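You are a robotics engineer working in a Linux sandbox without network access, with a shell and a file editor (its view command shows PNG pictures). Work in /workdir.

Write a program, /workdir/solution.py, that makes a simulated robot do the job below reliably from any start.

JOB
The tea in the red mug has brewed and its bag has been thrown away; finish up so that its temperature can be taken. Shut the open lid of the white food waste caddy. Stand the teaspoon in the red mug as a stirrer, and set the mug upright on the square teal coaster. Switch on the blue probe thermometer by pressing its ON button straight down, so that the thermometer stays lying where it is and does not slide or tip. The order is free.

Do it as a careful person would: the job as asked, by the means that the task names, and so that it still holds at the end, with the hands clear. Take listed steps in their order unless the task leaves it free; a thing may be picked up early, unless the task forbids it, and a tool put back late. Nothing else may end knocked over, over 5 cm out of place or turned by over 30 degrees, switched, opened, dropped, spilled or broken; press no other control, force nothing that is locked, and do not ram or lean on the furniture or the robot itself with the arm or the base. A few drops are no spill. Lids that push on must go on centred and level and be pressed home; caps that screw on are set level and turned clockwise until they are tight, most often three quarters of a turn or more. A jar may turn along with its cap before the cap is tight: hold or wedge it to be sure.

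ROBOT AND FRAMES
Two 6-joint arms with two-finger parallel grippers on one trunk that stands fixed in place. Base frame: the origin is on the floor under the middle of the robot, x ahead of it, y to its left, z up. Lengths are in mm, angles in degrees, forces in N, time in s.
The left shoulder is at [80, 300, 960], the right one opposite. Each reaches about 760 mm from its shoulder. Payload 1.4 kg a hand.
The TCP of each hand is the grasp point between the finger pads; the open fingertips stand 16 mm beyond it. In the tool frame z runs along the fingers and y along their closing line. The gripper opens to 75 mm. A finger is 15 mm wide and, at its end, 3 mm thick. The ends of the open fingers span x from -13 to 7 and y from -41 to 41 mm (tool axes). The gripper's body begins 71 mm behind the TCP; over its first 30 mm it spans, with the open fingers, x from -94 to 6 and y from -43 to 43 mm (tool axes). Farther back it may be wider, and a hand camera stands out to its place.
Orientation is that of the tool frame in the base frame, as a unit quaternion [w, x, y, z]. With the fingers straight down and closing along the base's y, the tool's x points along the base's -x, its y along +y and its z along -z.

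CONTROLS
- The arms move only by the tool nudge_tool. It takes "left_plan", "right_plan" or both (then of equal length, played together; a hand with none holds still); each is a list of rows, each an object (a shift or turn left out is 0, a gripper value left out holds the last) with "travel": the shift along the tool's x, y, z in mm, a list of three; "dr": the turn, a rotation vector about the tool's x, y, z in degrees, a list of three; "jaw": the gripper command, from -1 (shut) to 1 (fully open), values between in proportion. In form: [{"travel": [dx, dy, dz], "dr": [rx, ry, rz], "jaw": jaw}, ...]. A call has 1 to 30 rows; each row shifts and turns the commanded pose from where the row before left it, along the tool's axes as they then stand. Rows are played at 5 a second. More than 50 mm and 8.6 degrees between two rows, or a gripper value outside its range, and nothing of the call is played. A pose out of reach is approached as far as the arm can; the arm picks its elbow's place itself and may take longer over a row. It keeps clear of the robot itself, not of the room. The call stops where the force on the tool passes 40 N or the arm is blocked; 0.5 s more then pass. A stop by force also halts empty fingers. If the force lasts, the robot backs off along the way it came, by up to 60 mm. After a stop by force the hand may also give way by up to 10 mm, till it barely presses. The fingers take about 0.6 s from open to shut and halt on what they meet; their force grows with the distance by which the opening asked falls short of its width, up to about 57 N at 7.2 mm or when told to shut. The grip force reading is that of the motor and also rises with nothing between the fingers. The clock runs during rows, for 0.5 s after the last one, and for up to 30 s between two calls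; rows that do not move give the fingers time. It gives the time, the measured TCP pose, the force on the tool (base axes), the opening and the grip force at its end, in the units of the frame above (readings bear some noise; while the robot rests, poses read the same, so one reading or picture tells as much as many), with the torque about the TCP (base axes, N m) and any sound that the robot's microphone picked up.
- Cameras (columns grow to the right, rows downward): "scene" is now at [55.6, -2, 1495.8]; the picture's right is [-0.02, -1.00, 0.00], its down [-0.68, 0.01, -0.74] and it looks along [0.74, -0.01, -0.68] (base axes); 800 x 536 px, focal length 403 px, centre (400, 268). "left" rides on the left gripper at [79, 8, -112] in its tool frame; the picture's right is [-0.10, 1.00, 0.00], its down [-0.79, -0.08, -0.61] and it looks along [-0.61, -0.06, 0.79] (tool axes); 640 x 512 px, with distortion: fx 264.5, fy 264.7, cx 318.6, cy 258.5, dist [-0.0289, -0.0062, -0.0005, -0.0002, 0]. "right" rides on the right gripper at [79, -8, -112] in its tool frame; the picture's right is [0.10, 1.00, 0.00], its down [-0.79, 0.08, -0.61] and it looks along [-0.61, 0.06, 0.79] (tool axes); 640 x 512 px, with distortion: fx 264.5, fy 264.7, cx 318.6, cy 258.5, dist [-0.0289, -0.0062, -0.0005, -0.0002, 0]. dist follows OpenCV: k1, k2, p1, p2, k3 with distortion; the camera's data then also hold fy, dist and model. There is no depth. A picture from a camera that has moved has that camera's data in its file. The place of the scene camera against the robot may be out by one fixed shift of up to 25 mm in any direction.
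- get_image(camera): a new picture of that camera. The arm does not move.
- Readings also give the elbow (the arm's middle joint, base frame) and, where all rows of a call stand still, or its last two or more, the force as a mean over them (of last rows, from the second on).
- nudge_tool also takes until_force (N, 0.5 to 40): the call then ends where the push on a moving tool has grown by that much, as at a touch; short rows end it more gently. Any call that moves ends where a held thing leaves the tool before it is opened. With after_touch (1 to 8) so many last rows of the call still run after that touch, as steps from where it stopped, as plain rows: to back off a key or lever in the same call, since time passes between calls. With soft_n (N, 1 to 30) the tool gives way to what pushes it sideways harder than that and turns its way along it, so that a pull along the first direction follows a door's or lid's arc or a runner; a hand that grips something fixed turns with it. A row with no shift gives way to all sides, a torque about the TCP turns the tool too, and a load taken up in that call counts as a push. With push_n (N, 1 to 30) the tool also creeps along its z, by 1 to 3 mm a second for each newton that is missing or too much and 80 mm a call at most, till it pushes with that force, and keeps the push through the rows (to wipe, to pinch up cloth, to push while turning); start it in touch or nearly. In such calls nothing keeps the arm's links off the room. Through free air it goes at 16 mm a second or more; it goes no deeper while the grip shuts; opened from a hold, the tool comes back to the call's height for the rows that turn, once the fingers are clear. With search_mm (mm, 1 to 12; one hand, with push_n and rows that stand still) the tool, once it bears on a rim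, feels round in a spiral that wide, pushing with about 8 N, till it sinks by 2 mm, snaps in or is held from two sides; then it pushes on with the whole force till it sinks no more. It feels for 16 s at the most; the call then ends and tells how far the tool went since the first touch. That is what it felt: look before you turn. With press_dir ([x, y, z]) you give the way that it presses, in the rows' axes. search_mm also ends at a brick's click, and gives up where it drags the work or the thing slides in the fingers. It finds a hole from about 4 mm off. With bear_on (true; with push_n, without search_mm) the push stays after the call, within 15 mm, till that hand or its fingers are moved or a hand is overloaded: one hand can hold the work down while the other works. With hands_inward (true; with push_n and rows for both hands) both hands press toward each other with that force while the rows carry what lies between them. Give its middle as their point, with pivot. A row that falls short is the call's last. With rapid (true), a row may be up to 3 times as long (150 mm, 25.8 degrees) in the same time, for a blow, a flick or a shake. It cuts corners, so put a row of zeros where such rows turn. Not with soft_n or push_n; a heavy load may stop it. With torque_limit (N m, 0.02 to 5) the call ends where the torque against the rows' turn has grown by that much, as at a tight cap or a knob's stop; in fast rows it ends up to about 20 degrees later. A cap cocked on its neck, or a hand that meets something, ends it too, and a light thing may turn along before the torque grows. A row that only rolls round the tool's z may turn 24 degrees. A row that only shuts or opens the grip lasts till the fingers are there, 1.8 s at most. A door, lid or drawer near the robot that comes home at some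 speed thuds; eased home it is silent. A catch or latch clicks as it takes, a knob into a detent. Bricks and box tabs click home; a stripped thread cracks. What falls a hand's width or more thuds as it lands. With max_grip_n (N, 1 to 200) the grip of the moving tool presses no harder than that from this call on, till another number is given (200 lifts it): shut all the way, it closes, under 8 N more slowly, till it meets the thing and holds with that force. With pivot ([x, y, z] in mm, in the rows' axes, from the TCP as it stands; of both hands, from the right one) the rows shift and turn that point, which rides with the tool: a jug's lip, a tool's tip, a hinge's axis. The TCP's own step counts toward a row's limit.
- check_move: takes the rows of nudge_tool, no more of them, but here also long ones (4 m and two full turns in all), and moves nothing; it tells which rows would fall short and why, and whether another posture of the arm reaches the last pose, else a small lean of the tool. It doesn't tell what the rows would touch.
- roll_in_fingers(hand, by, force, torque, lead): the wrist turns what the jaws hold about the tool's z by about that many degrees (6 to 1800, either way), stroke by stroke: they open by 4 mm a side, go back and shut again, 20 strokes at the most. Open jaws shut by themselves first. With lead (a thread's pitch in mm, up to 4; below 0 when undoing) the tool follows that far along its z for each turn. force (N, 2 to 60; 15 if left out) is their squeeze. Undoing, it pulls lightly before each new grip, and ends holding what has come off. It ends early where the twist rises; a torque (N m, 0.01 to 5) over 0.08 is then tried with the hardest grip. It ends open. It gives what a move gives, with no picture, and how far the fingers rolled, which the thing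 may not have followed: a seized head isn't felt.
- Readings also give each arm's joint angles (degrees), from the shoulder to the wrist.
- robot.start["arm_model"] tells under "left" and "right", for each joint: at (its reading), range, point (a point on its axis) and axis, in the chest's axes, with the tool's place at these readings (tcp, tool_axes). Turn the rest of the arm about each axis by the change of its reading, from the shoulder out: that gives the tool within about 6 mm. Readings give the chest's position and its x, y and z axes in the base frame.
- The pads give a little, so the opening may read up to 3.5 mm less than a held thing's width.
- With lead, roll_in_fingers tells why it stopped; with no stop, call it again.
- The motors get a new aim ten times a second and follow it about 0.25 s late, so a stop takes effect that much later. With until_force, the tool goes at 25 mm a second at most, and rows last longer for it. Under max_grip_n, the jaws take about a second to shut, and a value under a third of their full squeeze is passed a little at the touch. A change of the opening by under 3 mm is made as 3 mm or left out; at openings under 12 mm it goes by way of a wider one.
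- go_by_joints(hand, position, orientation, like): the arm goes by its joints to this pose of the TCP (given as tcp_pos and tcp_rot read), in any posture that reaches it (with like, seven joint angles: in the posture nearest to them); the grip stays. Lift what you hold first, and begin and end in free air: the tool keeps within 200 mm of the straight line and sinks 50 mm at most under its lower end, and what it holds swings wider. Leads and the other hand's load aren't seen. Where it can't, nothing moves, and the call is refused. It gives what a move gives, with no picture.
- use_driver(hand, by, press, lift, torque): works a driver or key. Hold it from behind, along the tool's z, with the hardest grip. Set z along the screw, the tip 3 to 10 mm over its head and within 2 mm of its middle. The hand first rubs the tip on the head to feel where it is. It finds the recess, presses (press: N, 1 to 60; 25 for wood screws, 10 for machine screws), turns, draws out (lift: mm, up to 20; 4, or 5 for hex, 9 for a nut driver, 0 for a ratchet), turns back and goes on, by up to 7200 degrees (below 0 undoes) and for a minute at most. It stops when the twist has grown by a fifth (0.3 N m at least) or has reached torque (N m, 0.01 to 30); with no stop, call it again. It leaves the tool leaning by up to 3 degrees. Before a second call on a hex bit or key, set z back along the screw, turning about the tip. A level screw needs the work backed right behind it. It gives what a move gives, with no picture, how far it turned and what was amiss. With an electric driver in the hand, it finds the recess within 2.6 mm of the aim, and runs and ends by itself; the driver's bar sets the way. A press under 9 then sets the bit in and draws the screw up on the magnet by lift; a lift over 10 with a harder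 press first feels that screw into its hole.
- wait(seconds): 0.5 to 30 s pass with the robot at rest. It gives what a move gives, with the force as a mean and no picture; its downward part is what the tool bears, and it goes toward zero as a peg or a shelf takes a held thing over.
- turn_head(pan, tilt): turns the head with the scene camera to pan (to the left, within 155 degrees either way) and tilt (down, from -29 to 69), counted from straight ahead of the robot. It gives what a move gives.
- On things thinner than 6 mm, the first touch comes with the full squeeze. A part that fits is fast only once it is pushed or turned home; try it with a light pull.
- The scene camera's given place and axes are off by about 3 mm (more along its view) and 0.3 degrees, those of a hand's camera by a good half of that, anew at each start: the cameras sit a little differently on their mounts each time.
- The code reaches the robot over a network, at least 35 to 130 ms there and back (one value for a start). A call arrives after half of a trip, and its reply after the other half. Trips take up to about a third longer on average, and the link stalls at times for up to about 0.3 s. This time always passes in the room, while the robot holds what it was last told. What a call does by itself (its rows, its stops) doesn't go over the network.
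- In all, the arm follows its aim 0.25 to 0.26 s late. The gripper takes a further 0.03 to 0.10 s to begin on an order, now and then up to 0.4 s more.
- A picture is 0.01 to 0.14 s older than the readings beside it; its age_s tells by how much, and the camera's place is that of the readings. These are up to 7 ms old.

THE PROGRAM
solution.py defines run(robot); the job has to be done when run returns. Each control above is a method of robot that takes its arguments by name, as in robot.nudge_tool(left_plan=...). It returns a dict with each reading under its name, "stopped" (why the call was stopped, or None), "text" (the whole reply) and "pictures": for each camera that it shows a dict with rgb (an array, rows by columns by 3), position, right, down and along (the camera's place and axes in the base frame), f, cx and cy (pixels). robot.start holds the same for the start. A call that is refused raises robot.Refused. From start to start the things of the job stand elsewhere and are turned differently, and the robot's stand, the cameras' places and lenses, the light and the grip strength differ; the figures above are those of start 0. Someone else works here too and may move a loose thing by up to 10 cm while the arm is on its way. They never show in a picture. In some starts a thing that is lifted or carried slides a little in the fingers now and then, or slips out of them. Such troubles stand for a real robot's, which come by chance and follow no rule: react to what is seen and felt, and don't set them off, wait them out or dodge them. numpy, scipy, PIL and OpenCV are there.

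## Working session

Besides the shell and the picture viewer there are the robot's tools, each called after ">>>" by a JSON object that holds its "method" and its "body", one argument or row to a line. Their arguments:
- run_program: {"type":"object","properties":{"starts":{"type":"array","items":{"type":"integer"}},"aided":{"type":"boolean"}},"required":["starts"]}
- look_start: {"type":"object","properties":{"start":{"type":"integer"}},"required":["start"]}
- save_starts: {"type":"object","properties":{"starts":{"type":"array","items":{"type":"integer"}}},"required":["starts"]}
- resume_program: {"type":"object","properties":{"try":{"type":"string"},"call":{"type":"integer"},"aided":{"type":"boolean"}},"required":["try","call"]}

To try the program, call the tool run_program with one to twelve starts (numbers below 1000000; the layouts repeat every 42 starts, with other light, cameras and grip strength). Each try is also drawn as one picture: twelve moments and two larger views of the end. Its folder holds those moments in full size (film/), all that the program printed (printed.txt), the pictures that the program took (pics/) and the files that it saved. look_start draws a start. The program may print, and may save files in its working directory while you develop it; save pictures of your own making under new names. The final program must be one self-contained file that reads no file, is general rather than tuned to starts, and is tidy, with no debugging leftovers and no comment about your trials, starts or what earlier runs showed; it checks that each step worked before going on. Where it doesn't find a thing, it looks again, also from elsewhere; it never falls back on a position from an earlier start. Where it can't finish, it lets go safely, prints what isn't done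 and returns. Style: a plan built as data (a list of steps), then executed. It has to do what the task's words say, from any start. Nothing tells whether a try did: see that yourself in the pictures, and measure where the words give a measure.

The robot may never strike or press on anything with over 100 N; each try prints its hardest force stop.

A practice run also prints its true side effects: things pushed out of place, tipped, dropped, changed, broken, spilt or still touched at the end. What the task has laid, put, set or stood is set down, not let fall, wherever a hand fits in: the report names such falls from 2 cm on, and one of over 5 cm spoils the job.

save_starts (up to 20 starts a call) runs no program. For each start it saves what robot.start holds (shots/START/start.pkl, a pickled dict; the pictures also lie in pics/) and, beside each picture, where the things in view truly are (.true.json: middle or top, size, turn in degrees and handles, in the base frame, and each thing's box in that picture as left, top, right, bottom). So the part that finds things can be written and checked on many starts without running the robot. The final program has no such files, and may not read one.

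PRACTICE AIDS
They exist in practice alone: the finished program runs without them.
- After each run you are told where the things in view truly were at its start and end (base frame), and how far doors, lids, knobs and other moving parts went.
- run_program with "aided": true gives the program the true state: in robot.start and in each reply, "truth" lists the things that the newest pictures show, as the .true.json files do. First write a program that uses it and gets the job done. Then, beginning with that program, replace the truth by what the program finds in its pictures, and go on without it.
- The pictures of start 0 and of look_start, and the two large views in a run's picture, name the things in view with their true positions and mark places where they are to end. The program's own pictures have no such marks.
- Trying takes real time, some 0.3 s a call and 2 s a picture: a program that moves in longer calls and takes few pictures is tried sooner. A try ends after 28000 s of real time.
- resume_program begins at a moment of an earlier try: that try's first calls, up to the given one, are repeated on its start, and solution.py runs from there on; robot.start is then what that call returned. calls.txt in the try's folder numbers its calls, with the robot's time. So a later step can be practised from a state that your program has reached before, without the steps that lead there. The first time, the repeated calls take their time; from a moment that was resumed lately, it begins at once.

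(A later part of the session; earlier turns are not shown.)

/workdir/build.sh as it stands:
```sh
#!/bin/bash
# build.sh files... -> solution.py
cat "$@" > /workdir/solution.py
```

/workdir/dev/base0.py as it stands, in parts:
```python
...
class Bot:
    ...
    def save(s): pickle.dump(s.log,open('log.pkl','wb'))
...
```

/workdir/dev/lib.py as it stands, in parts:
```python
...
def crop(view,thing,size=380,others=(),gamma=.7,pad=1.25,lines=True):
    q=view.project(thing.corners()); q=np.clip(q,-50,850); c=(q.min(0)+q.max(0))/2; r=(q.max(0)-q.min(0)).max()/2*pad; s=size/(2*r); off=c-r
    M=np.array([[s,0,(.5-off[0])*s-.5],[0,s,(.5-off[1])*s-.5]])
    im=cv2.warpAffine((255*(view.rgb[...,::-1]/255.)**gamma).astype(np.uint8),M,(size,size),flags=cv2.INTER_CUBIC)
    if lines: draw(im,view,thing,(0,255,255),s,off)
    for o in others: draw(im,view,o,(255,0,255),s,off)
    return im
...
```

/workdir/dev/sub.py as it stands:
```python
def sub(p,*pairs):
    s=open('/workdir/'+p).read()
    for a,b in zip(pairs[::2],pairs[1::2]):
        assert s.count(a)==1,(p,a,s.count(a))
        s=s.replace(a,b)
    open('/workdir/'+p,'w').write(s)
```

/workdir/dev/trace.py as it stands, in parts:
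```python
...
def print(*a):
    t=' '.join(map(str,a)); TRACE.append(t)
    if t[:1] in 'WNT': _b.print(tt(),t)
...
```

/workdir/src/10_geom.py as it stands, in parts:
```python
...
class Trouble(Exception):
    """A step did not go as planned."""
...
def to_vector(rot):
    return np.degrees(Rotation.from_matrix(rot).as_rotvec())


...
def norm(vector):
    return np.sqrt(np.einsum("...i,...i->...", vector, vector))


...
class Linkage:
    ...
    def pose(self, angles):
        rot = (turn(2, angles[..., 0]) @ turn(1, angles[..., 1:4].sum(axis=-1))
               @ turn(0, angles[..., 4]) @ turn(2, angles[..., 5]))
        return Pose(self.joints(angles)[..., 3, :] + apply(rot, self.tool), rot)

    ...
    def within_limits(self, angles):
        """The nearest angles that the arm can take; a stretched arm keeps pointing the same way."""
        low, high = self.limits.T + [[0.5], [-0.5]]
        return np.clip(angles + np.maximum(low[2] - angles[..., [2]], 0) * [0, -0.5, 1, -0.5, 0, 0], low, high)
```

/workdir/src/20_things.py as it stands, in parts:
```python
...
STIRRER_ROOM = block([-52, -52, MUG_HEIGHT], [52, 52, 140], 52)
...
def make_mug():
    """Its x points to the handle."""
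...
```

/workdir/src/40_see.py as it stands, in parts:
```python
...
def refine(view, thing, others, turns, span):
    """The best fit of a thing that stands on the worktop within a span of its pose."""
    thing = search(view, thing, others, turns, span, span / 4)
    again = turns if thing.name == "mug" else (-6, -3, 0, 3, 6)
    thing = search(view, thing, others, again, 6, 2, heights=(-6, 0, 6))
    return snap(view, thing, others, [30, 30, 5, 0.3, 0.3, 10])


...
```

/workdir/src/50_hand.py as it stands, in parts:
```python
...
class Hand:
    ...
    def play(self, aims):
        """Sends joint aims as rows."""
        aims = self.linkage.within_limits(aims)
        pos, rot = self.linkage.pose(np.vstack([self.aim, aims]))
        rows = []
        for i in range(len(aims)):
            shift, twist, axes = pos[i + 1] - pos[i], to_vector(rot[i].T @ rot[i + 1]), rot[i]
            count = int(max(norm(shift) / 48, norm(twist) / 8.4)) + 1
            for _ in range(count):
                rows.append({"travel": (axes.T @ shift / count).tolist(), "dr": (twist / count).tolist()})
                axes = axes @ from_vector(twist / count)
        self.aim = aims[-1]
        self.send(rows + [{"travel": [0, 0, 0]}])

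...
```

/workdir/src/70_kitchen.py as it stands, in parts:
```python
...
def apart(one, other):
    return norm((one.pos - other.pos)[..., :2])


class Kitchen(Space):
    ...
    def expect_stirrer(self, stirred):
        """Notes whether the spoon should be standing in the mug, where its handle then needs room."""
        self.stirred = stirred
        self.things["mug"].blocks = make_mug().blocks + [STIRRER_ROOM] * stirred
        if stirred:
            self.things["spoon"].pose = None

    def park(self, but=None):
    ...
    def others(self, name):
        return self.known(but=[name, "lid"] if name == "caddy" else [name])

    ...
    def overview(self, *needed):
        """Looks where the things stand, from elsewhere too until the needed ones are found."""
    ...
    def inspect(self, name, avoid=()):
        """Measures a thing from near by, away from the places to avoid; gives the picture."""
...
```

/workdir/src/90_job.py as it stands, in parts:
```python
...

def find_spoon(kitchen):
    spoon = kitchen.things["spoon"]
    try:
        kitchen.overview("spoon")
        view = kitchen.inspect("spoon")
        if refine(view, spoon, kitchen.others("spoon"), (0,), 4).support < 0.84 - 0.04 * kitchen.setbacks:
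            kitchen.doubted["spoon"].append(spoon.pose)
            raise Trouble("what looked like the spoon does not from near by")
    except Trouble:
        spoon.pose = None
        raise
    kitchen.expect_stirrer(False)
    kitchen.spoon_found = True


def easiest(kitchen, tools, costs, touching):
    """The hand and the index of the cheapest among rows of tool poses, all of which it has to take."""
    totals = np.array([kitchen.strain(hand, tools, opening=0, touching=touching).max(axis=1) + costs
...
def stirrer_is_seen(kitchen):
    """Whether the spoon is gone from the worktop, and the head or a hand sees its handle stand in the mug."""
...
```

```bash
cd /workdir && cat runs/037_start4219/printed.txt | cut -c1-260 | head -60; echo ------; cat runs/038_start4219/printed.txt | cut -c1-220 | head -120; cat dev/trace.py; cat dev/x_aims.py
```

```text
While trying to set the mug on the coaster: the left arm was stopped (stopped in row 2 (left hand): the force on the tool passed its limit at 40 N (the readings are from after the stop); the commanded pose is now the measured one)
While trying to set the mug on the coaster: the left arm was stopped (stopped in row 5 (left hand): the arm was blocked; the commanded pose is now the measured one)
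While trying to set the mug on the coaster: the left arm was stopped (stopped in row 6 (left hand): the force on the tool passed its limit at 40 N (the readings are from after the stop); the commanded pose is now the measured one)
While trying to set the mug on the coaster: the left arm was stopped (stopped in row 5 (left hand): the force on the tool passed its limit at 40 N (the readings are from after the stop); the commanded pose is now the measured one)
While withdrawing: the left arm was stopped (stopped in row 3 (left hand): the force on the tool passed its limit at 40 N (the readings are from after the stop); the commanded pose is now the measured one)
The job is done.
------
 209 While trying to set the mug on the coaster: the fingers do not get around the mug
 339 While trying to set the mug on the coaster: the right arm was stopped (stopped in row 5 (right hand): the held thing left the tool; the commanded pose is now the measured one)
 609 The job is done.
import builtins as _b
TRACE=[]
def print(*a):
    t=' '.join(map(str,a)); TRACE.append(t)
    if t[:1] in 'WNT': _b.print(tt(),t)
import time; T0=time.time(); LOG=[]; NOW={'T':{}, 't':0}
def tt(): return f"{NOW['t']:4.0f}"
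class Spy:
    def __init__(s,r): s.r=r; s.start=r.start; s.Refused=r.Refused
    def __getattr__(s,n):
        f=getattr(s.r,n)
        def g(**k):
            o=f(**k); NOW['t']=o.get('t',NOW['t'])
            if o.get('truth'): NOW['T']={**NOW['T'],**truth_poses(o['truth'])}
            for x in o.get('truth') or []:
                if 'button' in x['name']: NOW['B']=x
            if o.get('heard'): print(tt(),'  heard',o['heard'])
            return o
        return g
def err(name,pose):
    T=NOW['T'].get(name)
    if pose is None or T is None: return ''
    y=wrap(pose.yaw-T[2]); y=wrap(4*y)/4 if name=='coaster' else y
    return f"err {(pose.pos-[T[0],T[1],T[3]]).round().astype(int).tolist()} yaw {y:.0f} tilt {pose.tilt:.0f}/{T[4]:.0f}"
import sys as _s
def keep(cam,view,hand=None):
    f=_s._getframe(2); K=NOW['K']
    LOG.append(dict(cam=cam,why=f.f_code.co_name,name=f.f_locals.get('name'),view=pack(view),T=dict(NOW['T']),t=NOW['t'],front=K.front,
      poses={n:t.pose and tuple(t.pose) for n,t in K.things.items()},here=hand and hand.here,tool=hand and tuple(hand.pose()),load=hand and hand.load and hand.load[0].name))
_look=Hand.look
def look(s): v=_look(s); keep(s.side,v,s); return v
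Hand.look=look
_scene=Kitchen.scene
def scene(s): v=_scene(s); keep('scene',v); return v
Kitchen.scene=scene
_init=Kitchen.__init__
def init(s,r): _init(s,r); NOW['K']=s
Kitchen.__init__=init
_bf=best_fit
def best_fit(fits):
    f=_bf(fits); NOW['sup']=f.support; return f
_note=Kitchen.note
def note(s,name,pose,view,hand=None):
    b=s.things[name].pose; _note(s,name,pose,view,hand); why=_s._getframe(1).f_code.co_name
    if s.room: print(tt(),f"  #{len(LOG)-1} {why} {name} {hand.side[0] if hand else 'S'} sup {NOW['sup']:.2f} dz {pose.pos[2]-s.things[name].pose.pos[2]:.0f} moved {apart(b,pose) if b else 0:.0f}",err(name,s.things[name].pose))
Kitchen.note=note
_al=Kitchen.align
def align(s,v):
    o=[h.offset for h in s.hands]; _al(s,v); print(tt(),'align',s.scene_shift,[a-h.offset for a,h in zip(o,s.hands)],[h.errors[3:] for h in s.hands])
Kitchen.align=align
_fm=first_move
def first_move(K,thing,*a):
    r=_fm(K,thing,*a)
    hand,grasp,place,entry,final=r; A=thing.pose@grasp.tool; B=place@grasp.tool
    print(tt(),f"MOVE {thing.name} {hand.side} at {grasp.tool.pos.round()} p{180-A.tilt:.0f} open {grasp.opening:.0f} lifts {grasp.lifts} -> {place.pos.round()} yaw {place.yaw:.0f} p{180-B.tilt:.0f} final {final} e{hand.angles(A)[2]:.0f}/{hand.angles(B)[2]:.0f}"); return r
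_snap=snap
def snap(*a,**k):
    f=_snap(*a,**k); NOW['sup']=f.support; NOW['snap']=max(f.support,NOW.get('snap',0))
    if _s._getframe(1).f_code.co_name=='pull_lid': print(tt(),f"  #{len(LOG)-1} lid track {f.support:.2f}",f.pose.pos-NOW['K'].things['lid'].pose.pos)
    return f
_rf=refine
def refine(*a):
    f=_rf(*a); NOW['sup']=f.support; return f
_ea=easiest
def easiest(K,tools,*a):
    h,i=_ea(K,tools,*a); print(tt(),'EASIEST',a[1],h.side,'p%.0f'%(180-tools.pick((i,0)).tilt)); return h,i
_ch=check_hold
def check_hold(hand,H):
    th,h0=hand.load; NOW['snap']=0; _ch(hand,H); d=h0.undone()@hand.load[1]
    print(tt(),f"  #{len(LOG)-1} hold w {hand.opening} sup {NOW['snap']:.2f} shift {d.pos.round()} turn {to_vector(d.rot).round()} z {th.pose.pos[2]:.0f}",err(th.name,th.pose))
_lo=lid_opening
def lid_opening(*a):
    r=_lo(*a); print(tt(),f"  lid {r[0]:.1f} sup {r[1]:.2f} true {NOW['T'].get('lid')}"); return r
_pd=press_down
def press_down(hand,rot,*a):
    NOW['spot']=a[0]-fingertip(rot); _pd(hand,rot,*a); NOW['spot']=None; print(tt(),'PRESSED',hand.side,'p%.0f'%(180-Pose(0,rot).tilt),NOW.get('F'))
_ex=Hand.exert
def exert(s,force,rows=2):
    if NOW.get('spot') is not None: print(tt(),'   at',s.force[2],s.pose().pos-NOW['spot'],NOW.get('B',{}).get('now'),err('thermometer',NOW['K'].things['thermometer'].pose))
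    _ex(s,force,rows)
    if force.any(): NOW['F']=force[2]
Hand.exert=exert
_sa=stirrer_support
def stirrer_support(*a):
    r=_sa(*a); print(tt(),f"  #{len(LOG)-1} stirrer {r:.2f}"); return r
_cl=covered_lining
def covered_lining(*a):
    r=_cl(*a); print(tt(),f"  #{len(LOG)-1} stirrer lining {r:.0f}"); return r
_fh=Kitchen.find_handle
def find_handle(s,v):
    _fh(s,v); print(tt(),'  handle',err('mug',s.things['mug'].pose))
Kitchen.find_handle=find_handle
_run=run
def run(robot):
    if robot.start.get('truth'): NOW['T']=truth_poses(robot.start['truth'])
    try: _run(Spy(robot))
    finally: print(NOW.get('B')); print(tt(),'END',len(LOG),'cpu %.0f real %.0f'%(time.process_time(),time.time()-T0)); pickle.dump(LOG,open('log.pkl','wb')); open('trace.txt','w').write('\n'.join(TRACE)+'\n')
AIMS=[]
_play=Hand.play
def play(s,aims):
    rec=dict(side=s.side,t=NOW['t'],n=len(LOG),here=s.here,aim=s.aim,aims=aims,errors=s.errors,offset=s.offset,opening=s.opening,why=[f.name for f in __import__('traceback').extract_stack()[-5:-1]]); AIMS.append(rec)
    try: _play(s,aims)
    finally: rec['after']=s.here; pickle.dump(AIMS,open('aims.pkl','wb'))
Hand.play=play
```

```bash
cd /workdir && ls runs/037_start4219 && grep -n "stop\|block" runs/037_start4219/calls.txt | cut -c1-250 | head -20; head -5 runs/037_start4219/calls.txt | cut -c1-250
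```

```text
calls.txt
film
film.png
pics
printed.txt
solution.py
1 1.9 s nudge_tool
2 4.1 s nudge_tool
3 4.2 s get_image
4 7.1 s nudge_tool
5 7.2 s get_image
```

```bash
cd /workdir && python3 - <<'E'
exec(open('dev/sub.py').read())
sub('src/70_kitchen.py','''        self.things["mug"].blocks = make_mug().blocks + [STIRRER_ROOM] * stirred
        if stirred:
            self.things["spoon"].pose = None
''','''        self.things["mug"].blocks = make_mug().blocks + [STIRRER_ROOM] * stirred
''')
sub('src/90_job.py','''def find_spoon(kitchen):
    spoon = kitchen.things["spoon"]
    try:
        kitchen.overview("spoon")
        view = kitchen.inspect("spoon")
        if refine(view, spoon, kitchen.others("spoon"), (0,), 4).support < 0.84 - 0.04 * kitchen.setbacks:
            kitchen.doubted["spoon"].append(spoon.pose)
            raise Trouble("what looked like the spoon does not from near by")
    except Trouble:
        spoon.pose = None
        raise
    kitchen.expect_stirrer(False)
    kitchen.spoon_found = True
''','''def find_spoon(kitchen):
    """Finds the spoon on the worktop and makes sure of it from near by, if need be from two sides."""
    spoon, places = kitchen.things["spoon"], []
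    try:
        kitchen.overview("spoon")
        for _ in range(2):
            view = kitchen.inspect("spoon", avoid=places)
            if refine(view, spoon, kitchen.others("spoon"), (0,), 4).support > 0.79 - 0.02 * kitchen.setbacks:
                kitchen.spoon_found = True
                return kitchen.expect_stirrer(False)
            places.append(view.pose.pos)
        kitchen.doubted["spoon"].append(spoon.pose)
        raise Trouble("what looked like the spoon does not from near by")
    except Trouble:
        spoon.pose = None
        raise
''','''    spoon = kitchen.things["spoon"]
    if spoon.pose is None or spoon.pose.tilt > 40:
        kitchen.expect_stirrer(True)
        if stirrer_is_seen(kitchen):
            return True
    find_spoon(kitchen)
''','''    """A spoon that left the fingers upright at the mug is sought in it; any other lies on the worktop."""
    spoon = kitchen.things["spoon"]
    if spoon.pose is not None and spoon.pose.tilt > 40:
        kitchen.expect_stirrer(bool(apart(spoon.pose, kitchen.things["mug"].pose) < 110))
        spoon.pose = None
    if kitchen.stirred and stirrer_is_seen(kitchen):
        return True
    find_spoon(kitchen)
''')
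E
awk '{print $1,$2,$4}' runs/037_start4219/calls.txt | awk 'NR%1==0' | tr '\n' ';' | cut -c1-5000; ls runs/037_start4219/pics | head -100 | tr '\n' ' '
```

```text
1 1.9 nudge_tool;2 4.1 nudge_tool;3 4.2 get_image;4 7.1 nudge_tool;5 7.2 get_image;6 12.1 nudge_tool;7 12.2 get_image;8 14.7 nudge_tool;9 16.5 nudge_tool;10 18.8 nudge_tool;11 18.8 get_image;12 21.7 nudge_tool;13 21.9 get_image;14 26.8 nudge_tool;15 26.9 get_image;16 29.4 nudge_tool;17 30.6 turn_head;18 30.7 get_image;19 30.9 get_image;20 32.5 get_image;21 35.7 get_image;22 44.9 get_image;23 48.6 get_image;24 50.0 get_image;25 57.7 nudge_tool;26 57.8 get_image;27 61.9 nudge_tool;28 68.5 nudge_tool;29 73.9 nudge_tool;30 74.0 get_image;31 76.2 nudge_tool;32 77.2 nudge_tool;33 78.8 nudge_tool;34 80.1 nudge_tool;35 86.7 nudge_tool;36 91.5 nudge_tool;37 92.9 nudge_tool;38 95.1 nudge_tool;39 99.5 nudge_tool;40 99.7 get_image;41 107.1 nudge_tool;42 107.2 get_image;43 114.2 nudge_tool;44 119.3 nudge_tool;45 122.1 nudge_tool;46 124.5 nudge_tool;47 126.0 nudge_tool;48 127.6 nudge_tool;49 132.7 nudge_tool;50 132.8 get_image;51 137.3 nudge_tool;52 137.4 get_image;53 141.5 nudge_tool;54 141.6 get_image;55 148.3 nudge_tool;56 148.5 get_image;57 154.4 nudge_tool;58 154.5 get_image;59 160.5 nudge_tool;60 160.6 get_image;61 165.7 nudge_tool;62 170.9 nudge_tool;63 171.0 get_image;64 177.7 nudge_tool;65 183.7 nudge_tool;66 183.8 get_image;67 188.9 nudge_tool;68 194.9 nudge_tool;69 201.7 nudge_tool;70 202.5 nudge_tool;71 203.5 nudge_tool;72 204.5 nudge_tool;73 205.6 nudge_tool;74 206.8 nudge_tool;75 207.8 nudge_tool;76 207.9 get_image;77 209.5 nudge_tool;78 211.7 nudge_tool;79 212.7 nudge_tool;80 214.7 nudge_tool;81 221.2 nudge_tool;82 221.3 get_image;83 227.3 nudge_tool;84 227.4 get_image;85 232.4 nudge_tool;86 237.6 nudge_tool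;87 237.7 get_image;88 244.5 nudge_tool;89 250.6 nudge_tool;90 250.7 get_image;91 260.2 nudge_tool;92 266.6 nudge_tool;93 267.7 nudge_tool;94 267.8 get_image;95 269.4 nudge_tool;96 270.4 nudge_tool;97 271.4 nudge_tool;98 272.4 nudge_tool;99 273.4 nudge_tool;100 274.5 nudge_tool;101 276.7 nudge_tool;102 277.7 nudge_tool;103 278.9 nudge_tool;104 279.9 nudge_tool;105 281.5 nudge_tool;106 283.1 nudge_tool;107 283.2 get_image;108 285.7 nudge_tool;109 287.3 nudge_tool;110 288.7 nudge_tool;111 291.0 nudge_tool;112 292.2 nudge_tool;113 293.6 nudge_tool;114 295.8 nudge_tool;115 302.4 nudge_tool;116 302.5 get_image;117 308.5 nudge_tool;118 308.6 get_image;119 313.6 nudge_tool;120 318.8 nudge_tool;121 318.9 get_image;122 325.7 nudge_tool;123 331.7 nudge_tool;124 331.8 get_image;125 336.9 nudge_tool;126 342.9 nudge_tool;127 349.7 nudge_tool;128 350.5 nudge_tool;129 351.5 nudge_tool;130 352.6 nudge_tool;131 353.6 nudge_tool;132 353.7 get_image;133 355.3 nudge_tool;134 356.3 nudge_tool;135 357.3 nudge_tool;136 358.3 nudge_tool;137 359.3 nudge_tool;138 360.3 nudge_tool;139 362.5 nudge_tool;140 363.5 nudge_tool;141 364.6 nudge_tool;142 365.6 nudge_tool;143 367.0 nudge_tool;144 368.6 nudge_tool;145 368.7 get_image;146 371.8 nudge_tool;147 373.4 nudge_tool;148 375.0 nudge_tool;149 376.0 nudge_tool;150 377.0 nudge_tool;151 378.0 nudge_tool;152 379.0 nudge_tool;153 380.4 nudge_tool;154 382.1 nudge_tool;155 383.5 nudge_tool;156 385.5 nudge_tool;157 391.9 nudge_tool;158 392.0 get_image;159 397.9 nudge_tool;160 398.1 get_image;161 403.1 nudge_tool;162 408.3 nudge_tool;163 408.4 get_image;164 415.3 nudge_tool;165 421.4 nudge_tool;166 421.5 get_image;167 428.2 nudge_tool;168 428.3 get_image;169 435.2 nudge_tool;170 441.9 nudge_tool;171 442.9 nudge_tool;172 449.6 nudge_tool;173 450.6 nudge_tool;174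 450.7 get_image;175 452.1 nudge_tool;176 453.1 nudge_tool;177 454.1 nudge_tool;178 455.1 nudge_tool;179 456.1 nudge_tool;180 457.2 nudge_tool;181 459.7 nudge_tool;182 460.7 nudge_tool;183 461.6 nudge_tool;184 463.1 nudge_tool;185 464.7 nudge_tool;186 464.8 get_image;187 467.8 nudge_tool;188 469.8 nudge_tool;189 471.0 nudge_tool;190 472.4 nudge_tool;191 473.7 nudge_tool;192 480.1 nudge_tool;193 480.2 get_image;194 486.2 nudge_tool;195 486.3 get_image;196 491.4 nudge_tool;197 496.6 nudge_tool;198 496.7 get_image;199 503.7 nudge_tool;200 509.5 nudge_tool;201 509.6 get_image;202 517.4 nudge_tool;203 523.8 nudge_tool;204 523.9 get_image;205 532.5 nudge_tool;206 533.5 nudge_tool;207 533.6 get_image;208 535.3 nudge_tool;209 536.4 nudge_tool;210 537.5 nudge_tool;211 539.7 nudge_tool;212 540.7 nudge_tool;213 541.7 nudge_tool;214 542.7 nudge_tool;215 544.3 nudge_tool;216 545.9 nudge_tool;217 546.0 get_image;218 551.0 nudge_tool;219 551.2 get_image;220 552.3 get_image;221 553.4 nudge_tool;222 554.4 nudge_tool;223 556.1 nudge_tool;224 557.5 nudge_tool;225 559.5 nudge_tool;226 565.8 nudge_tool;227 565.9 get_image;228 572.0 nudge_tool;229 572.1 get_image;230 575.3 nudge_tool;231 575.4 get_image;232 579.4 nudge_tool;233 581.6 nudge_tool;234 581.7 get_image;235 583.4 nudge_tool;236 584.5 nudge_tool;237 585.5 nudge_tool;238 586.5 nudge_tool;239 587.5 nudge_tool;240 588.5 nudge_tool;241 590.9 nudge_tool;242 591.9 nudge_tool;243 593.5 nudge_tool;244 595.1 nudge_tool;245 596.5 nudge_tool;246 596.6 get_image;247 604.1 nudge_tool;248 604.2 get_image;249 60
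000_left.json 000_left.png 000_right.json 000_right.png 000_scene.json 000_scene.png 003_left.json 003_left.png 006_left.json 006_left.png 008_left.json 008_left.png 014_right.json 014_right.png 016_right.json 016_right.png 019_right.json 019_right.png 022_scene.json 022_scene.png 023_scene.json 023_scene.png 024_scene.json 024_scene.png 025_scene.json 025_scene.png 026_scene.json 026_scene.png 027_scene.json 027_scene.png 028_scene.json 028_scene.png 031_right.json 031_right.png 037_left.json 037_left.png 051_scene.json 051_scene.png 054_right.json 054_right.png 065_scene.json 065_scene.png 067_left.json 067_left.png 070_scene.json 070_scene.png 072_left.json 072_left.png 075_scene.json 075_scene.png 077_right.json 077_right.png 081_left.json 081_left.png 085_right.json 085_right.png 097_left.json 097_left.png 104_scene.json 104_scene.png 106_right.json 106_right.png 110_left.json 110_left.png 114_right.json 114_right.png 119_left.json 119_left.png 133_left.json 133_left.png 143_scene.json 143_scene.png 145_right.json 145_right.png 149_left.json 149_left.png 152_right.json 152_right.png 161_left.json 161_left.png 175_left.json 175_left.png 189_scene.json 189_scene.png 191_right.json 191_right.png 194_left.json 194_left.png 198_right.json 198_right.png 200_right.json 200_right.png 207_left.json 207_left.png 219_left.json 219_left.png 227_scene.json 227_scene.png 229_right.json 229_right.png 
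```

View /workdir/runs/037_start4219/film.png

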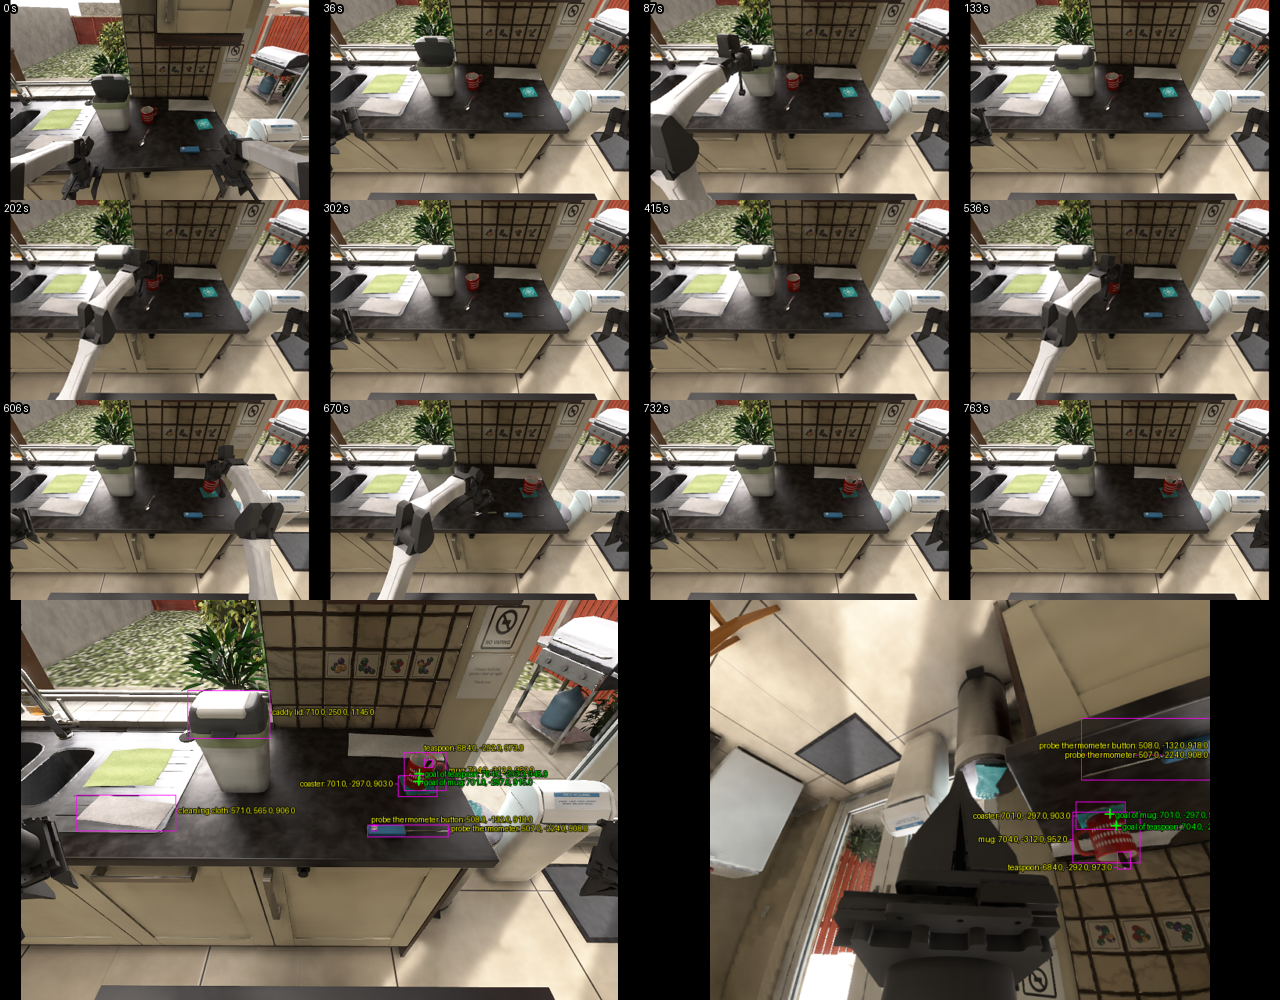

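```bash
cd /workdir && cat > solution.py <<'E'
def run(robot):
    s = robot.start
    print(s.get("stopped"))
    for k in ("t","left_tcp_pos","left_ft_force","left_ft_torque","left_joint angles","left_grip_width"): print(k, s.get(k))
    r = robot.wait(seconds=0.5)
    for k in ("t","left_tcp_pos","left_ft_force","left_joint angles"): print(k, r.get(k))
    r = robot.get_image(camera="left")
    r = robot.get_image(camera="scene")
    for x in r.get("truth", []):
        if "mug" in x["name"]: print(x)
E
```

```text
(no output)
```

>>> {"method": "resume_program", "body": {
  "try": "037_start4219",
  "call": 78,
  "aided": true
}}

```text
start 4219: the program ran to its end; ended at 213 s after 3 calls; force stops 0; side effects: mug is still touched; picture: runs/039_start4219/film.png
truly, at the start (base frame, mm): caddy lid middle [758.0, 250.0, 1155.0], turned to 75.0 degrees (shut 0.0, open 75.0); probe thermometer button middle [508.0, -132.0, 918.0], slid to -0.0 (shut 0.0, open 3.0); teaspoon middle [605.0, 71.0, 905.0], turned 160.0 degrees; mug middle [758.0, 44.0, 946.0], turned -58.0 degrees; coaster middle [701.0, -297.0, 903.0], turned 96.0 degrees; probe thermometer middle [507.0, -223.0, 908.0], turned -90.0 degrees; cleaning cloth middle [571.0, 565.0, 906.0], its own corners [[543.0, 692.0, 904.0], [508.0, 456.0, 904.0], [511.0, 455.0, 906.0], [545.0, 689.0, 906.0]], 56% lying open; food waste caddy middle [710.0, 250.0, 1008.0], turned -90.0 degrees
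truly, at the end (base frame, mm): caddy lid middle [710.0, 250.0, 1145.0], turned to -0.0 degrees (shut 0.0, open 75.0); probe thermometer button middle [508.0, -132.0, 918.0], slid to -0.0 (shut 0.0, open 3.0); teaspoon middle [605.0, 71.0, 905.0], turned 160.0 degrees; mug middle [758.0, 44.0, 946.0], turned -58.0 degrees; coaster middle [701.0, -297.0, 903.0], turned 96.0 degrees; probe thermometer middle [507.0, -223.0, 908.0], turned -90.0 degrees; food waste caddy middle [710.0, 250.0, 1008.0], turned -90.0 degrees; tea towel middle [916.0, -266.0, 901.0], its own corners [[856.0, -88.0, 901.0], [832.0, -428.0, 901.0], [836.0, -430.0, 902.0], [861.0, -92.0, 903.0]], 55% lying open
truly, parts that move: caddy lid turns from 0 (shut) to 75 (open) degrees: 75 at the start, -0 to 75 on the way, -0 at the end; probe thermometer button slides from 0 (shut) to 3 (open) mm: -0 at the start, -0 to -0 on the way, -0 at the end
None
t 211.7
left_tcp_pos [725.4, 35.9, 1027.9]
left_ft_force [-23.1, 10.5, -4.7]
left_ft_torque [0.0, -0.02, -0.03]
left_joint angles [20.6, 62.3, 0.0, 28.2, 16.6, 84.2, -5.4]
left_grip_width 35.9
t 212.8
left_tcp_pos [724.3, 36.2, 1020.4]
left_ft_force [-33.2, 12.7, -8.3]
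left_joint angles [20.6, 62.3, 0.0, 29.1, 16.6, 84.2, -5.4]
{'name': 'mug', 'centre': [758.0, 44.0, 946.0], 'size': [117.0, 78.0, 92.0], 'yaw': -58.0, 'tilt': 0, 'foot_top_z': [900.0, 992.0], 'handles': [[785.0, 0.0, 952.0]]}
```

>>> {"method": "resume_program", "body": {
  "try": "037_start4219",
  "call": 108,
  "aided": true
}}

```text
start 4219: the program ran to its end; ended at 287 s after 3 calls; force stops 2, the hardest at 40 N; side effects: mug is still touched; picture: runs/040_start4219/film.png
truly, at the start (base frame, mm): caddy lid middle [758.0, 250.0, 1155.0], turned to 75.0 degrees (shut 0.0, open 75.0); probe thermometer button middle [508.0, -132.0, 918.0], slid to -0.0 (shut 0.0, open 3.0); teaspoon middle [605.0, 71.0, 905.0], turned 160.0 degrees; mug middle [758.0, 44.0, 946.0], turned -58.0 degrees; coaster middle [701.0, -297.0, 903.0], turned 96.0 degrees; probe thermometer middle [507.0, -223.0, 908.0], turned -90.0 degrees; cleaning cloth middle [571.0, 565.0, 906.0], its own corners [[543.0, 692.0, 904.0], [508.0, 456.0, 904.0], [511.0, 455.0, 906.0], [545.0, 689.0, 906.0]], 56% lying open; food waste caddy middle [710.0, 250.0, 1008.0], turned -90.0 degrees
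truly, at the end (base frame, mm): caddy lid middle [710.0, 250.0, 1145.0], turned to -0.0 degrees (shut 0.0, open 75.0); probe thermometer button middle [508.0, -132.0, 918.0], slid to -0.0 (shut 0.0, open 3.0); teaspoon middle [605.0, 71.0, 905.0], turned 160.0 degrees; mug middle [755.0, 59.0, 949.0], turned -38.0 degrees; coaster middle [701.0, -297.0, 903.0], turned 96.0 degrees; probe thermometer middle [507.0, -223.0, 908.0], turned -90.0 degrees; food waste caddy middle [710.0, 250.0, 1008.0], turned -90.0 degrees; tea towel middle [916.0, -266.0, 901.0], its own corners [[856.0, -88.0, 901.0], [832.0, -428.0, 901.0], [836.0, -430.0, 902.0], [861.0, -92.0, 903.0]], 55% lying open
truly, parts that move: caddy lid turns from 0 (shut) to 75 (open) degrees: 75 at the start, -0 to 75 on the way, -0 at the end; probe thermometer button slides from 0 (shut) to 3 (open) mm: -0 at the start, -0 to -0 on the way, -0 at the end
stopped in row 4 (left hand): the force on the tool passed its limit at 40 N (the readings are from after the stop); the commanded pose is now the measured one
t 285.7
left_tcp_pos [723.1, 29.6, 1024.1]
left_ft_force [-6.0, 3.9, -2.7]
left_ft_torque [0.1, 0.18, 0.02]
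left_joint angles [20.9, 63.0, 0.0, 27.4, 17.2, 82.7, -7.0]
left_grip_width 6.7
t 286.8
left_tcp_pos [723.2, 30.1, 1024.6]
left_ft_force [-3.4, 1.0, -3.2]
left_joint angles [20.9, 62.9, 0.0, 27.4, 17.2, 82.6, -7.1]
{'name': 'mug', 'centre': [755.0, 59.0, 949.0], 'size': [117.0, 78.0, 92.0], 'yaw': -38.0, 'tilt': 4, 'foot_top_z': [898.0, 1000.0], 'handles': [[795.0, 28.0, 959.0]]}
```

```bash
cd /workdir && ls runs/040_start4219 runs/040_start4219/pics runs/039_start4219/pics | tail -30; grep -n "MOVE\|track mug\|hold\|align\|While" runs/038_start4219/trace.txt | cut -c1-200; python3 - <<'E'
from PIL import Image
import glob
fs=[sorted(glob.glob(f'/workdir/runs/{r}_start4219/pics/*{c}.png'))[-1] for r in ('039','040') for c in ('left','scene')]
print(fs)
W=Image.new('RGB',(1280,1024))
for i,f in enumerate(fs):
    im=Image.open(f).convert('RGB')
    if 'scene' in f: im=im.crop((280,120,480,280)).resize((640,512),Image.LANCZOS)
    W.paste(im,((i%2)*640,(i//2)*512))
W.save('/tmp/s.png')
E
```

```text
runs/039_start4219/pics:
106_left.json
106_left.png
107_scene.json
107_scene.png

runs/040_start4219:
calls.txt
film
film.png
pics
printed.txt
solution.py

runs/040_start4219/pics:
142_left.json
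142_left.png
143_scene.json
143_scene.png
1:  31 align [-13.    9.9   3.2] [array([-0.6,  3.8, -6.1]), array([ 2.3, -6.8,  1.8])] [array([ 5.2, -0.2, -3. ]), array([ 0.2,  1.1, -2.8])]
17: 180 MOVE mug left at [  2. -32.  91.] p66 open 36 lifts False -> [631. -20. 900.] yaw -95 p66 final False e23/56
18: 200   #25 track mug l sup 0.81 dz -2 moved 8 err [12, 1, 0] yaw 2 tilt 0/0
19:While trying to set the mug on the coaster: the fingers do not get around the mug
24: 247 MOVE mug left at [  2. -32.  91.] p66 open 36 lifts False -> [606. -33. 900.] yaw -105 p66 final False e25/55
25: 263   #30 track mug l sup 0.85 dz -2 moved 8 err [11, 0, 0] yaw -1 tilt 0/0
26: 274   #31 hold w 7.0 sup 0.72 shift [-9. 10.  1.] turn [ 3. -3.  3.] z 911 err [23, -4, 13] yaw -20 tilt 5/6
27: 281   #32 hold w 7.0 sup 0.71 shift [ 6. -2. -4.] turn [-2. -4. -1.] z 905 err [7, -11, 7] yaw -23 tilt 4/7
31: 308 MOVE mug right at [-25. -23.  83.] p58 open 32 lifts True -> [ 704. -301.  906.] yaw -120 p58 final True e60/43
32: 317   #37 track mug r sup 0.85 dz 2 moved 3 err [2, -5, 0] yaw 1 tilt 0/0
33: 335   #38 hold w 7.8 sup 0.88 shift [-8.  7. -1.] turn [1. 4. 7.] z 919 err [5, 0, 10] yaw 3 tilt 4/7
34:While trying to set the mug on the coaster: the right arm was stopped (stopped in row 5 (right hand): the held thing left the tool; the commanded pose is now the measured one)
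39: 359 MOVE mug right at [-19. -29.  83.] p58 open 32 lifts True -> [ 703. -301.  906.] yaw -135 p58 final True e53/43
40: 366   #42 track mug r sup 0.81 dz 1 moved 4 err [2, -6, 0] yaw -1 tilt 0/0
41: 379   #43 hold w 9.6 sup 0.83 shift [ 0. -1. -0.] turn [-0.  1. -3.] z 918 err [2, -4, 5] yaw 0 tilt 1/2
42: 389   #44 hold w 9.2 sup 0.75 shift [-0. -0.  0.] turn [-1.  0. -0.] z 927 err [3, -8, 4] yaw -1 tilt 1/2
46: 423 MOVE spoon left at [-4. -0. 15.] p40 open 30 lifts True -> [477.  26. 900.] yaw 82 p40 final False e49/57
48: 446   #51 hold w 8.5 sup 0.69 shift [-0. -1. -3.] turn [-1. -3. -1.] z 923 err [4, 0, 2] yaw -2 tilt 3/3
49: 452   #52 hold w 8.5 sup 0.68 shift [-12.   2.  -5.] turn [2. 6. 1.] z 920 err [-2, -13, -3] yaw -0 tilt 6/5
51: 476 MOVE spoon right at [ 2.  3. 15.] p41 open 27 lifts True -> [ 614. -173.  900.] yaw 70 p41 final False e67/47
53: 505   #57 hold w 7.0 sup 0.80 shift [-1.  1.  1.] turn [ 0. -2.  0.] z 928 err [3, -9, 2] yaw -1 tilt 2/6
54: 511   #58 hold w 7.0 sup 0.86 shift [-4.  1.  0.] turn [-0.  1.  1.] z 925 err [0, -14, 1] yaw 1 tilt 1/6
56: 533 MOVE spoon right at [-49.   0.  16.] p28 open 30 lifts True -> [ 710. -300.  978.] yaw -0 p78 final True e37/77
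58: 551   #63 hold w 11.5 sup 0.99 shift [ 1. -0. -7.] turn [-0.  6.  0.] z 919 err [3, -4, 10] yaw 1 tilt 6/9
59: 558   #64 hold w 11.5 sup 0.87 shift [-0.  0. -0.] turn [ 0. -0.  0.] z 1098 err [6, -4, 67] yaw -1 tilt 104/107
['/workdir/runs/039_start4219/pics/106_left.png', '/workdir/runs/039_start4219/pics/107_scene.png', '/workdir/runs/040_start4219/pics/142_left.png', '/workdir/runs/040_start4219/pics/143_scene.png']
```

View /tmp/s.png

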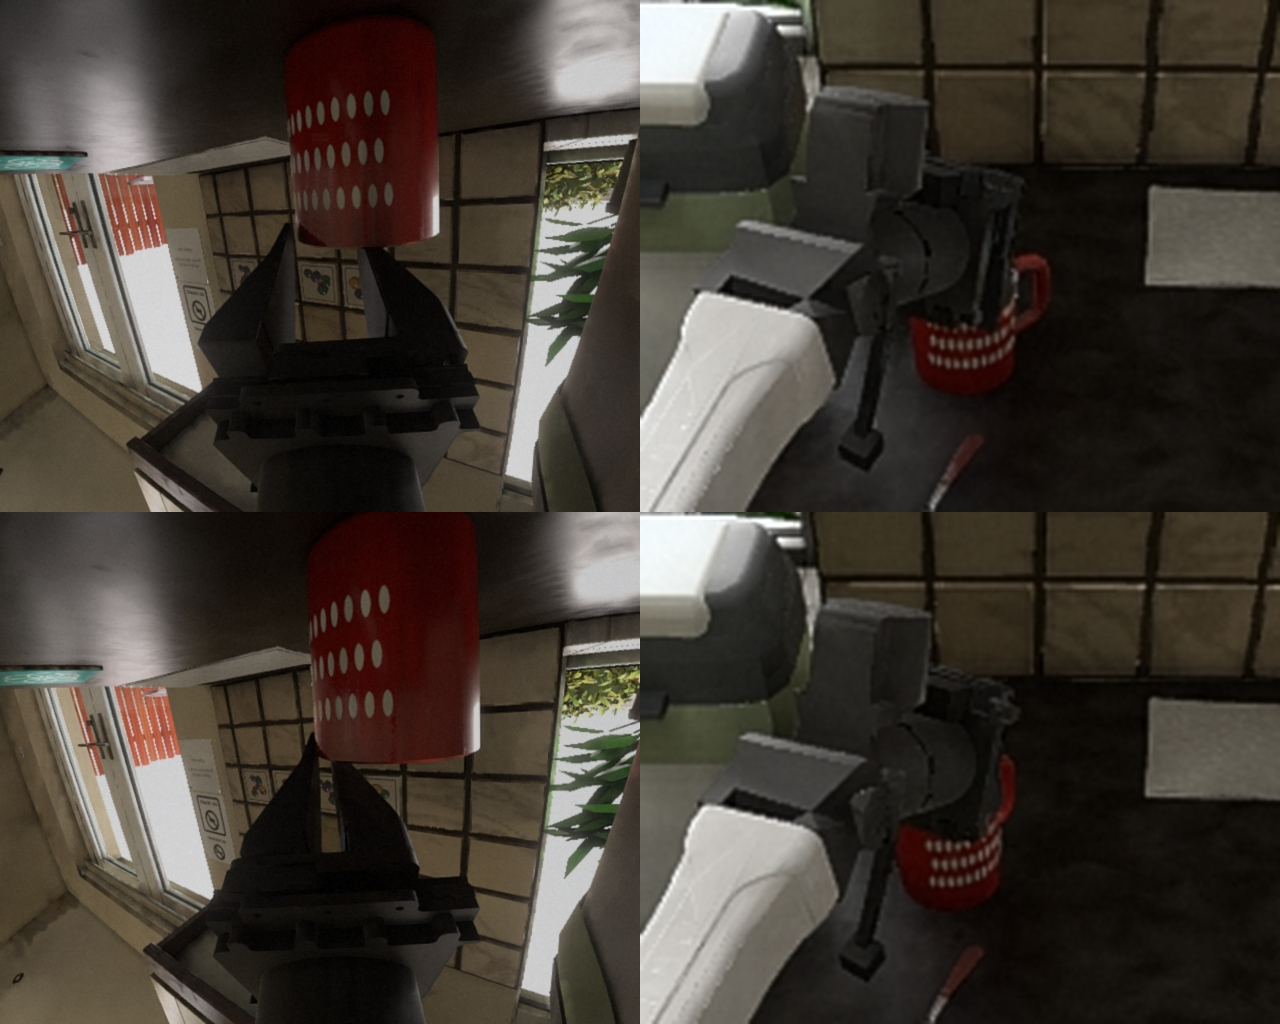

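```bash
cd /workdir && cat > solution.py <<'E'
def run(robot):
    def show(r): print(r["t"], r["stopped"] and r["stopped"][:70], r["left_tcp_pos"], "F", r["left_ft_force"], r["left_joint angles"][1:5], r["left_grip_width"])
    show(robot.wait(seconds=0.5))
    for step in (1, 1, 2, 2, 3, 3):
        show(robot.nudge_tool(left_plan=[{"travel": [0.3 * step, 0, -step]}] * 4))
E
```

```text
(no output)
```

>>> {"method": "resume_program", "body": {
  "try": "037_start4219",
  "call": 107,
  "aided": true
}}

```text
start 4219: the program ran to its end; ended at 293 s after 7 calls; force stops 1, the hardest at 40 N; side effects: mug is still touched; picture: runs/041_start4219/film.png
truly, at the start (base frame, mm): caddy lid middle [758.0, 250.0, 1155.0], turned to 75.0 degrees (shut 0.0, open 75.0); probe thermometer button middle [508.0, -132.0, 918.0], slid to -0.0 (shut 0.0, open 3.0); teaspoon middle [605.0, 71.0, 905.0], turned 160.0 degrees; mug middle [758.0, 44.0, 946.0], turned -58.0 degrees; coaster middle [701.0, -297.0, 903.0], turned 96.0 degrees; probe thermometer middle [507.0, -223.0, 908.0], turned -90.0 degrees; cleaning cloth middle [571.0, 565.0, 906.0], its own corners [[543.0, 692.0, 904.0], [508.0, 456.0, 904.0], [511.0, 455.0, 906.0], [545.0, 689.0, 906.0]], 56% lying open; food waste caddy middle [710.0, 250.0, 1008.0], turned -90.0 degrees
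truly, at the end (base frame, mm): caddy lid middle [710.0, 250.0, 1145.0], turned to -0.0 degrees (shut 0.0, open 75.0); probe thermometer button middle [508.0, -132.0, 918.0], slid to -0.0 (shut 0.0, open 3.0); teaspoon middle [605.0, 71.0, 905.0], turned 160.0 degrees; mug middle [725.0, 73.0, 950.0], turned -38.0 degrees; coaster middle [701.0, -297.0, 903.0], turned 96.0 degrees; probe thermometer middle [507.0, -223.0, 908.0], turned -90.0 degrees; food waste caddy middle [710.0, 250.0, 1008.0], turned -90.0 degrees; tea towel middle [916.0, -266.0, 901.0], its own corners [[856.0, -88.0, 901.0], [832.0, -428.0, 901.0], [836.0, -430.0, 902.0], [861.0, -92.0, 903.0]], 55% lying open
truly, parts that move: caddy lid turns from 0 (shut) to 75 (open) degrees: 75 at the start, -0 to 75 on the way, -0 at the end; probe thermometer button slides from 0 (shut) to 3 (open) mm: -0 at the start, -0 to -0 on the way, -0 at the end
284.3 None [721.7, 36.5, 1021.9] F [-12.1, 4.4, -4.1] [61.0, 0.0, 31.2, 16.1] 6.7
285.8 None [719.4, 37.3, 1021.4] F [13.8, -4.9, 5.7] [59.5, 0.0, 34.0, 14.8] 6.7
287.2 None [716.8, 38.4, 1020.8] F [9.2, -4.0, 3.0] [57.5, 0.0, 38.4, 12.2] 6.7
288.8 None [711.2, 41.5, 1021.2] F [16.0, -6.9, 1.3] [53.6, 0.0, 46.3, 7.3] 6.7
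290.3 None [704.2, 44.1, 1021.2] F [12.7, -6.1, 1.8] [50.7, 0.0, 51.6, 4.8] 6.7
291.7 None [692.5, 48.2, 1020.6] F [9.4, -4.0, 1.6] [46.8, 0.0, 58.7, 1.8] 6.7
293.1 None [680.8, 52.4, 1020.6] F [9.0, -4.2, 0.3] [43.2, 0.0, 64.8, -0.7] 6.7
```

```bash
cd /workdir && python3 - <<'E'
exec(open('dev/sub.py').read())
sub('src/50_hand.py','''        """Sends joint aims as rows."""
        aims = self.linkage.within_limits(aims)
        pos, rot = self.linkage.pose(np.vstack([self.aim, aims]))
        rows = []
        for i in range(len(aims)):
            shift, twist, axes = pos[i + 1] - pos[i], to_vector(rot[i].T @ rot[i + 1]), rot[i]
            count = int(max(norm(shift) / 48, norm(twist) / 8.4)) + 1
''','''        """Sends joint aims as rows. A stretched elbow moves slowly, or its friction would read as a large force."""
        aims = np.vstack([self.aim, self.linkage.within_limits(aims)])
        (pos, rot), elbow, rows = self.linkage.pose(aims), aims[:, 2], []
        haste = np.abs(np.diff(elbow)) / np.maximum(elbow[1:] * elbow[:-1] / 450, 1.5)
        for i in range(len(haste)):
            shift, twist, axes = pos[i + 1] - pos[i], to_vector(rot[i].T @ rot[i + 1]), rot[i]
            count = int(max(norm(shift) / 48, norm(twist) / 8.4, haste[i])) + 1
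''')
E
grep -n "def spoon_is_in_mug" -A 12 src/90_job.py; grep -n "def find_spoon" -A 18 src/90_job.py; grep -n "def expect_stirrer" -A 6 src/70_kitchen.py
./build.sh src/*.py dev/common.py dev/trace.py dev/x_aims.py && python3 -c "import ast;ast.parse(open('solution.py').read())" && awk 'length>120' src/*.py | wc -l
```

```text
195:def spoon_is_in_mug(kitchen):
196-    """A spoon that left the fingers upright at the mug is sought in it; any other lies on the worktop."""
197-    spoon = kitchen.things["spoon"]
198-    if spoon.pose is not None and spoon.pose.tilt > 40:
199-        kitchen.expect_stirrer(bool(apart(spoon.pose, kitchen.things["mug"].pose) < 110))
200-        spoon.pose = None
201-    if kitchen.stirred and stirrer_is_seen(kitchen):
202-        return True
203-    find_spoon(kitchen)
204-    return False
205-
206-
207-def move_spoon(kitchen):
39:def find_spoon(kitchen):
40-    """Finds the spoon on the worktop and makes sure of it from near by, if need be from two sides."""
41-    spoon, places = kitchen.things["spoon"], []
42-    try:
43-        kitchen.overview("spoon")
44-        for _ in range(2):
45-            view = kitchen.inspect("spoon", avoid=places)
46-            if refine(view, spoon, kitchen.others("spoon"), (0,), 4).support > 0.79 - 0.02 * kitchen.setbacks:
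47-                kitchen.spoon_found = True
48-                return kitchen.expect_stirrer(False)
49-            places.append(view.pose.pos)
50-        kitchen.doubted["spoon"].append(spoon.pose)
51-        raise Trouble("what looked like the spoon does not from near by")
52-    except Trouble:
53-        spoon.pose = None
54-        raise
55-
56-
57-def easiest(kitchen, tools, costs, touching):
35:    def expect_stirrer(self, stirred):
36-        """Notes whether the spoon should be standing in the mug, where its handle then needs room."""
37-        self.stirred = stirred
38-        self.things["mug"].blocks = make_mug().blocks + [STIRRER_ROOM] * stirred
39-
40-    def park(self, but=None):
41-        for hand in self.hands:
0
```

```bash
cd /workdir && ./build.sh src/*.py && rm -rf old/src_042 && cp -r src old/src_042 && cp solution.py old/sol_042_clean.py && wc -l solution.py
```

```text
1777 solution.py
```

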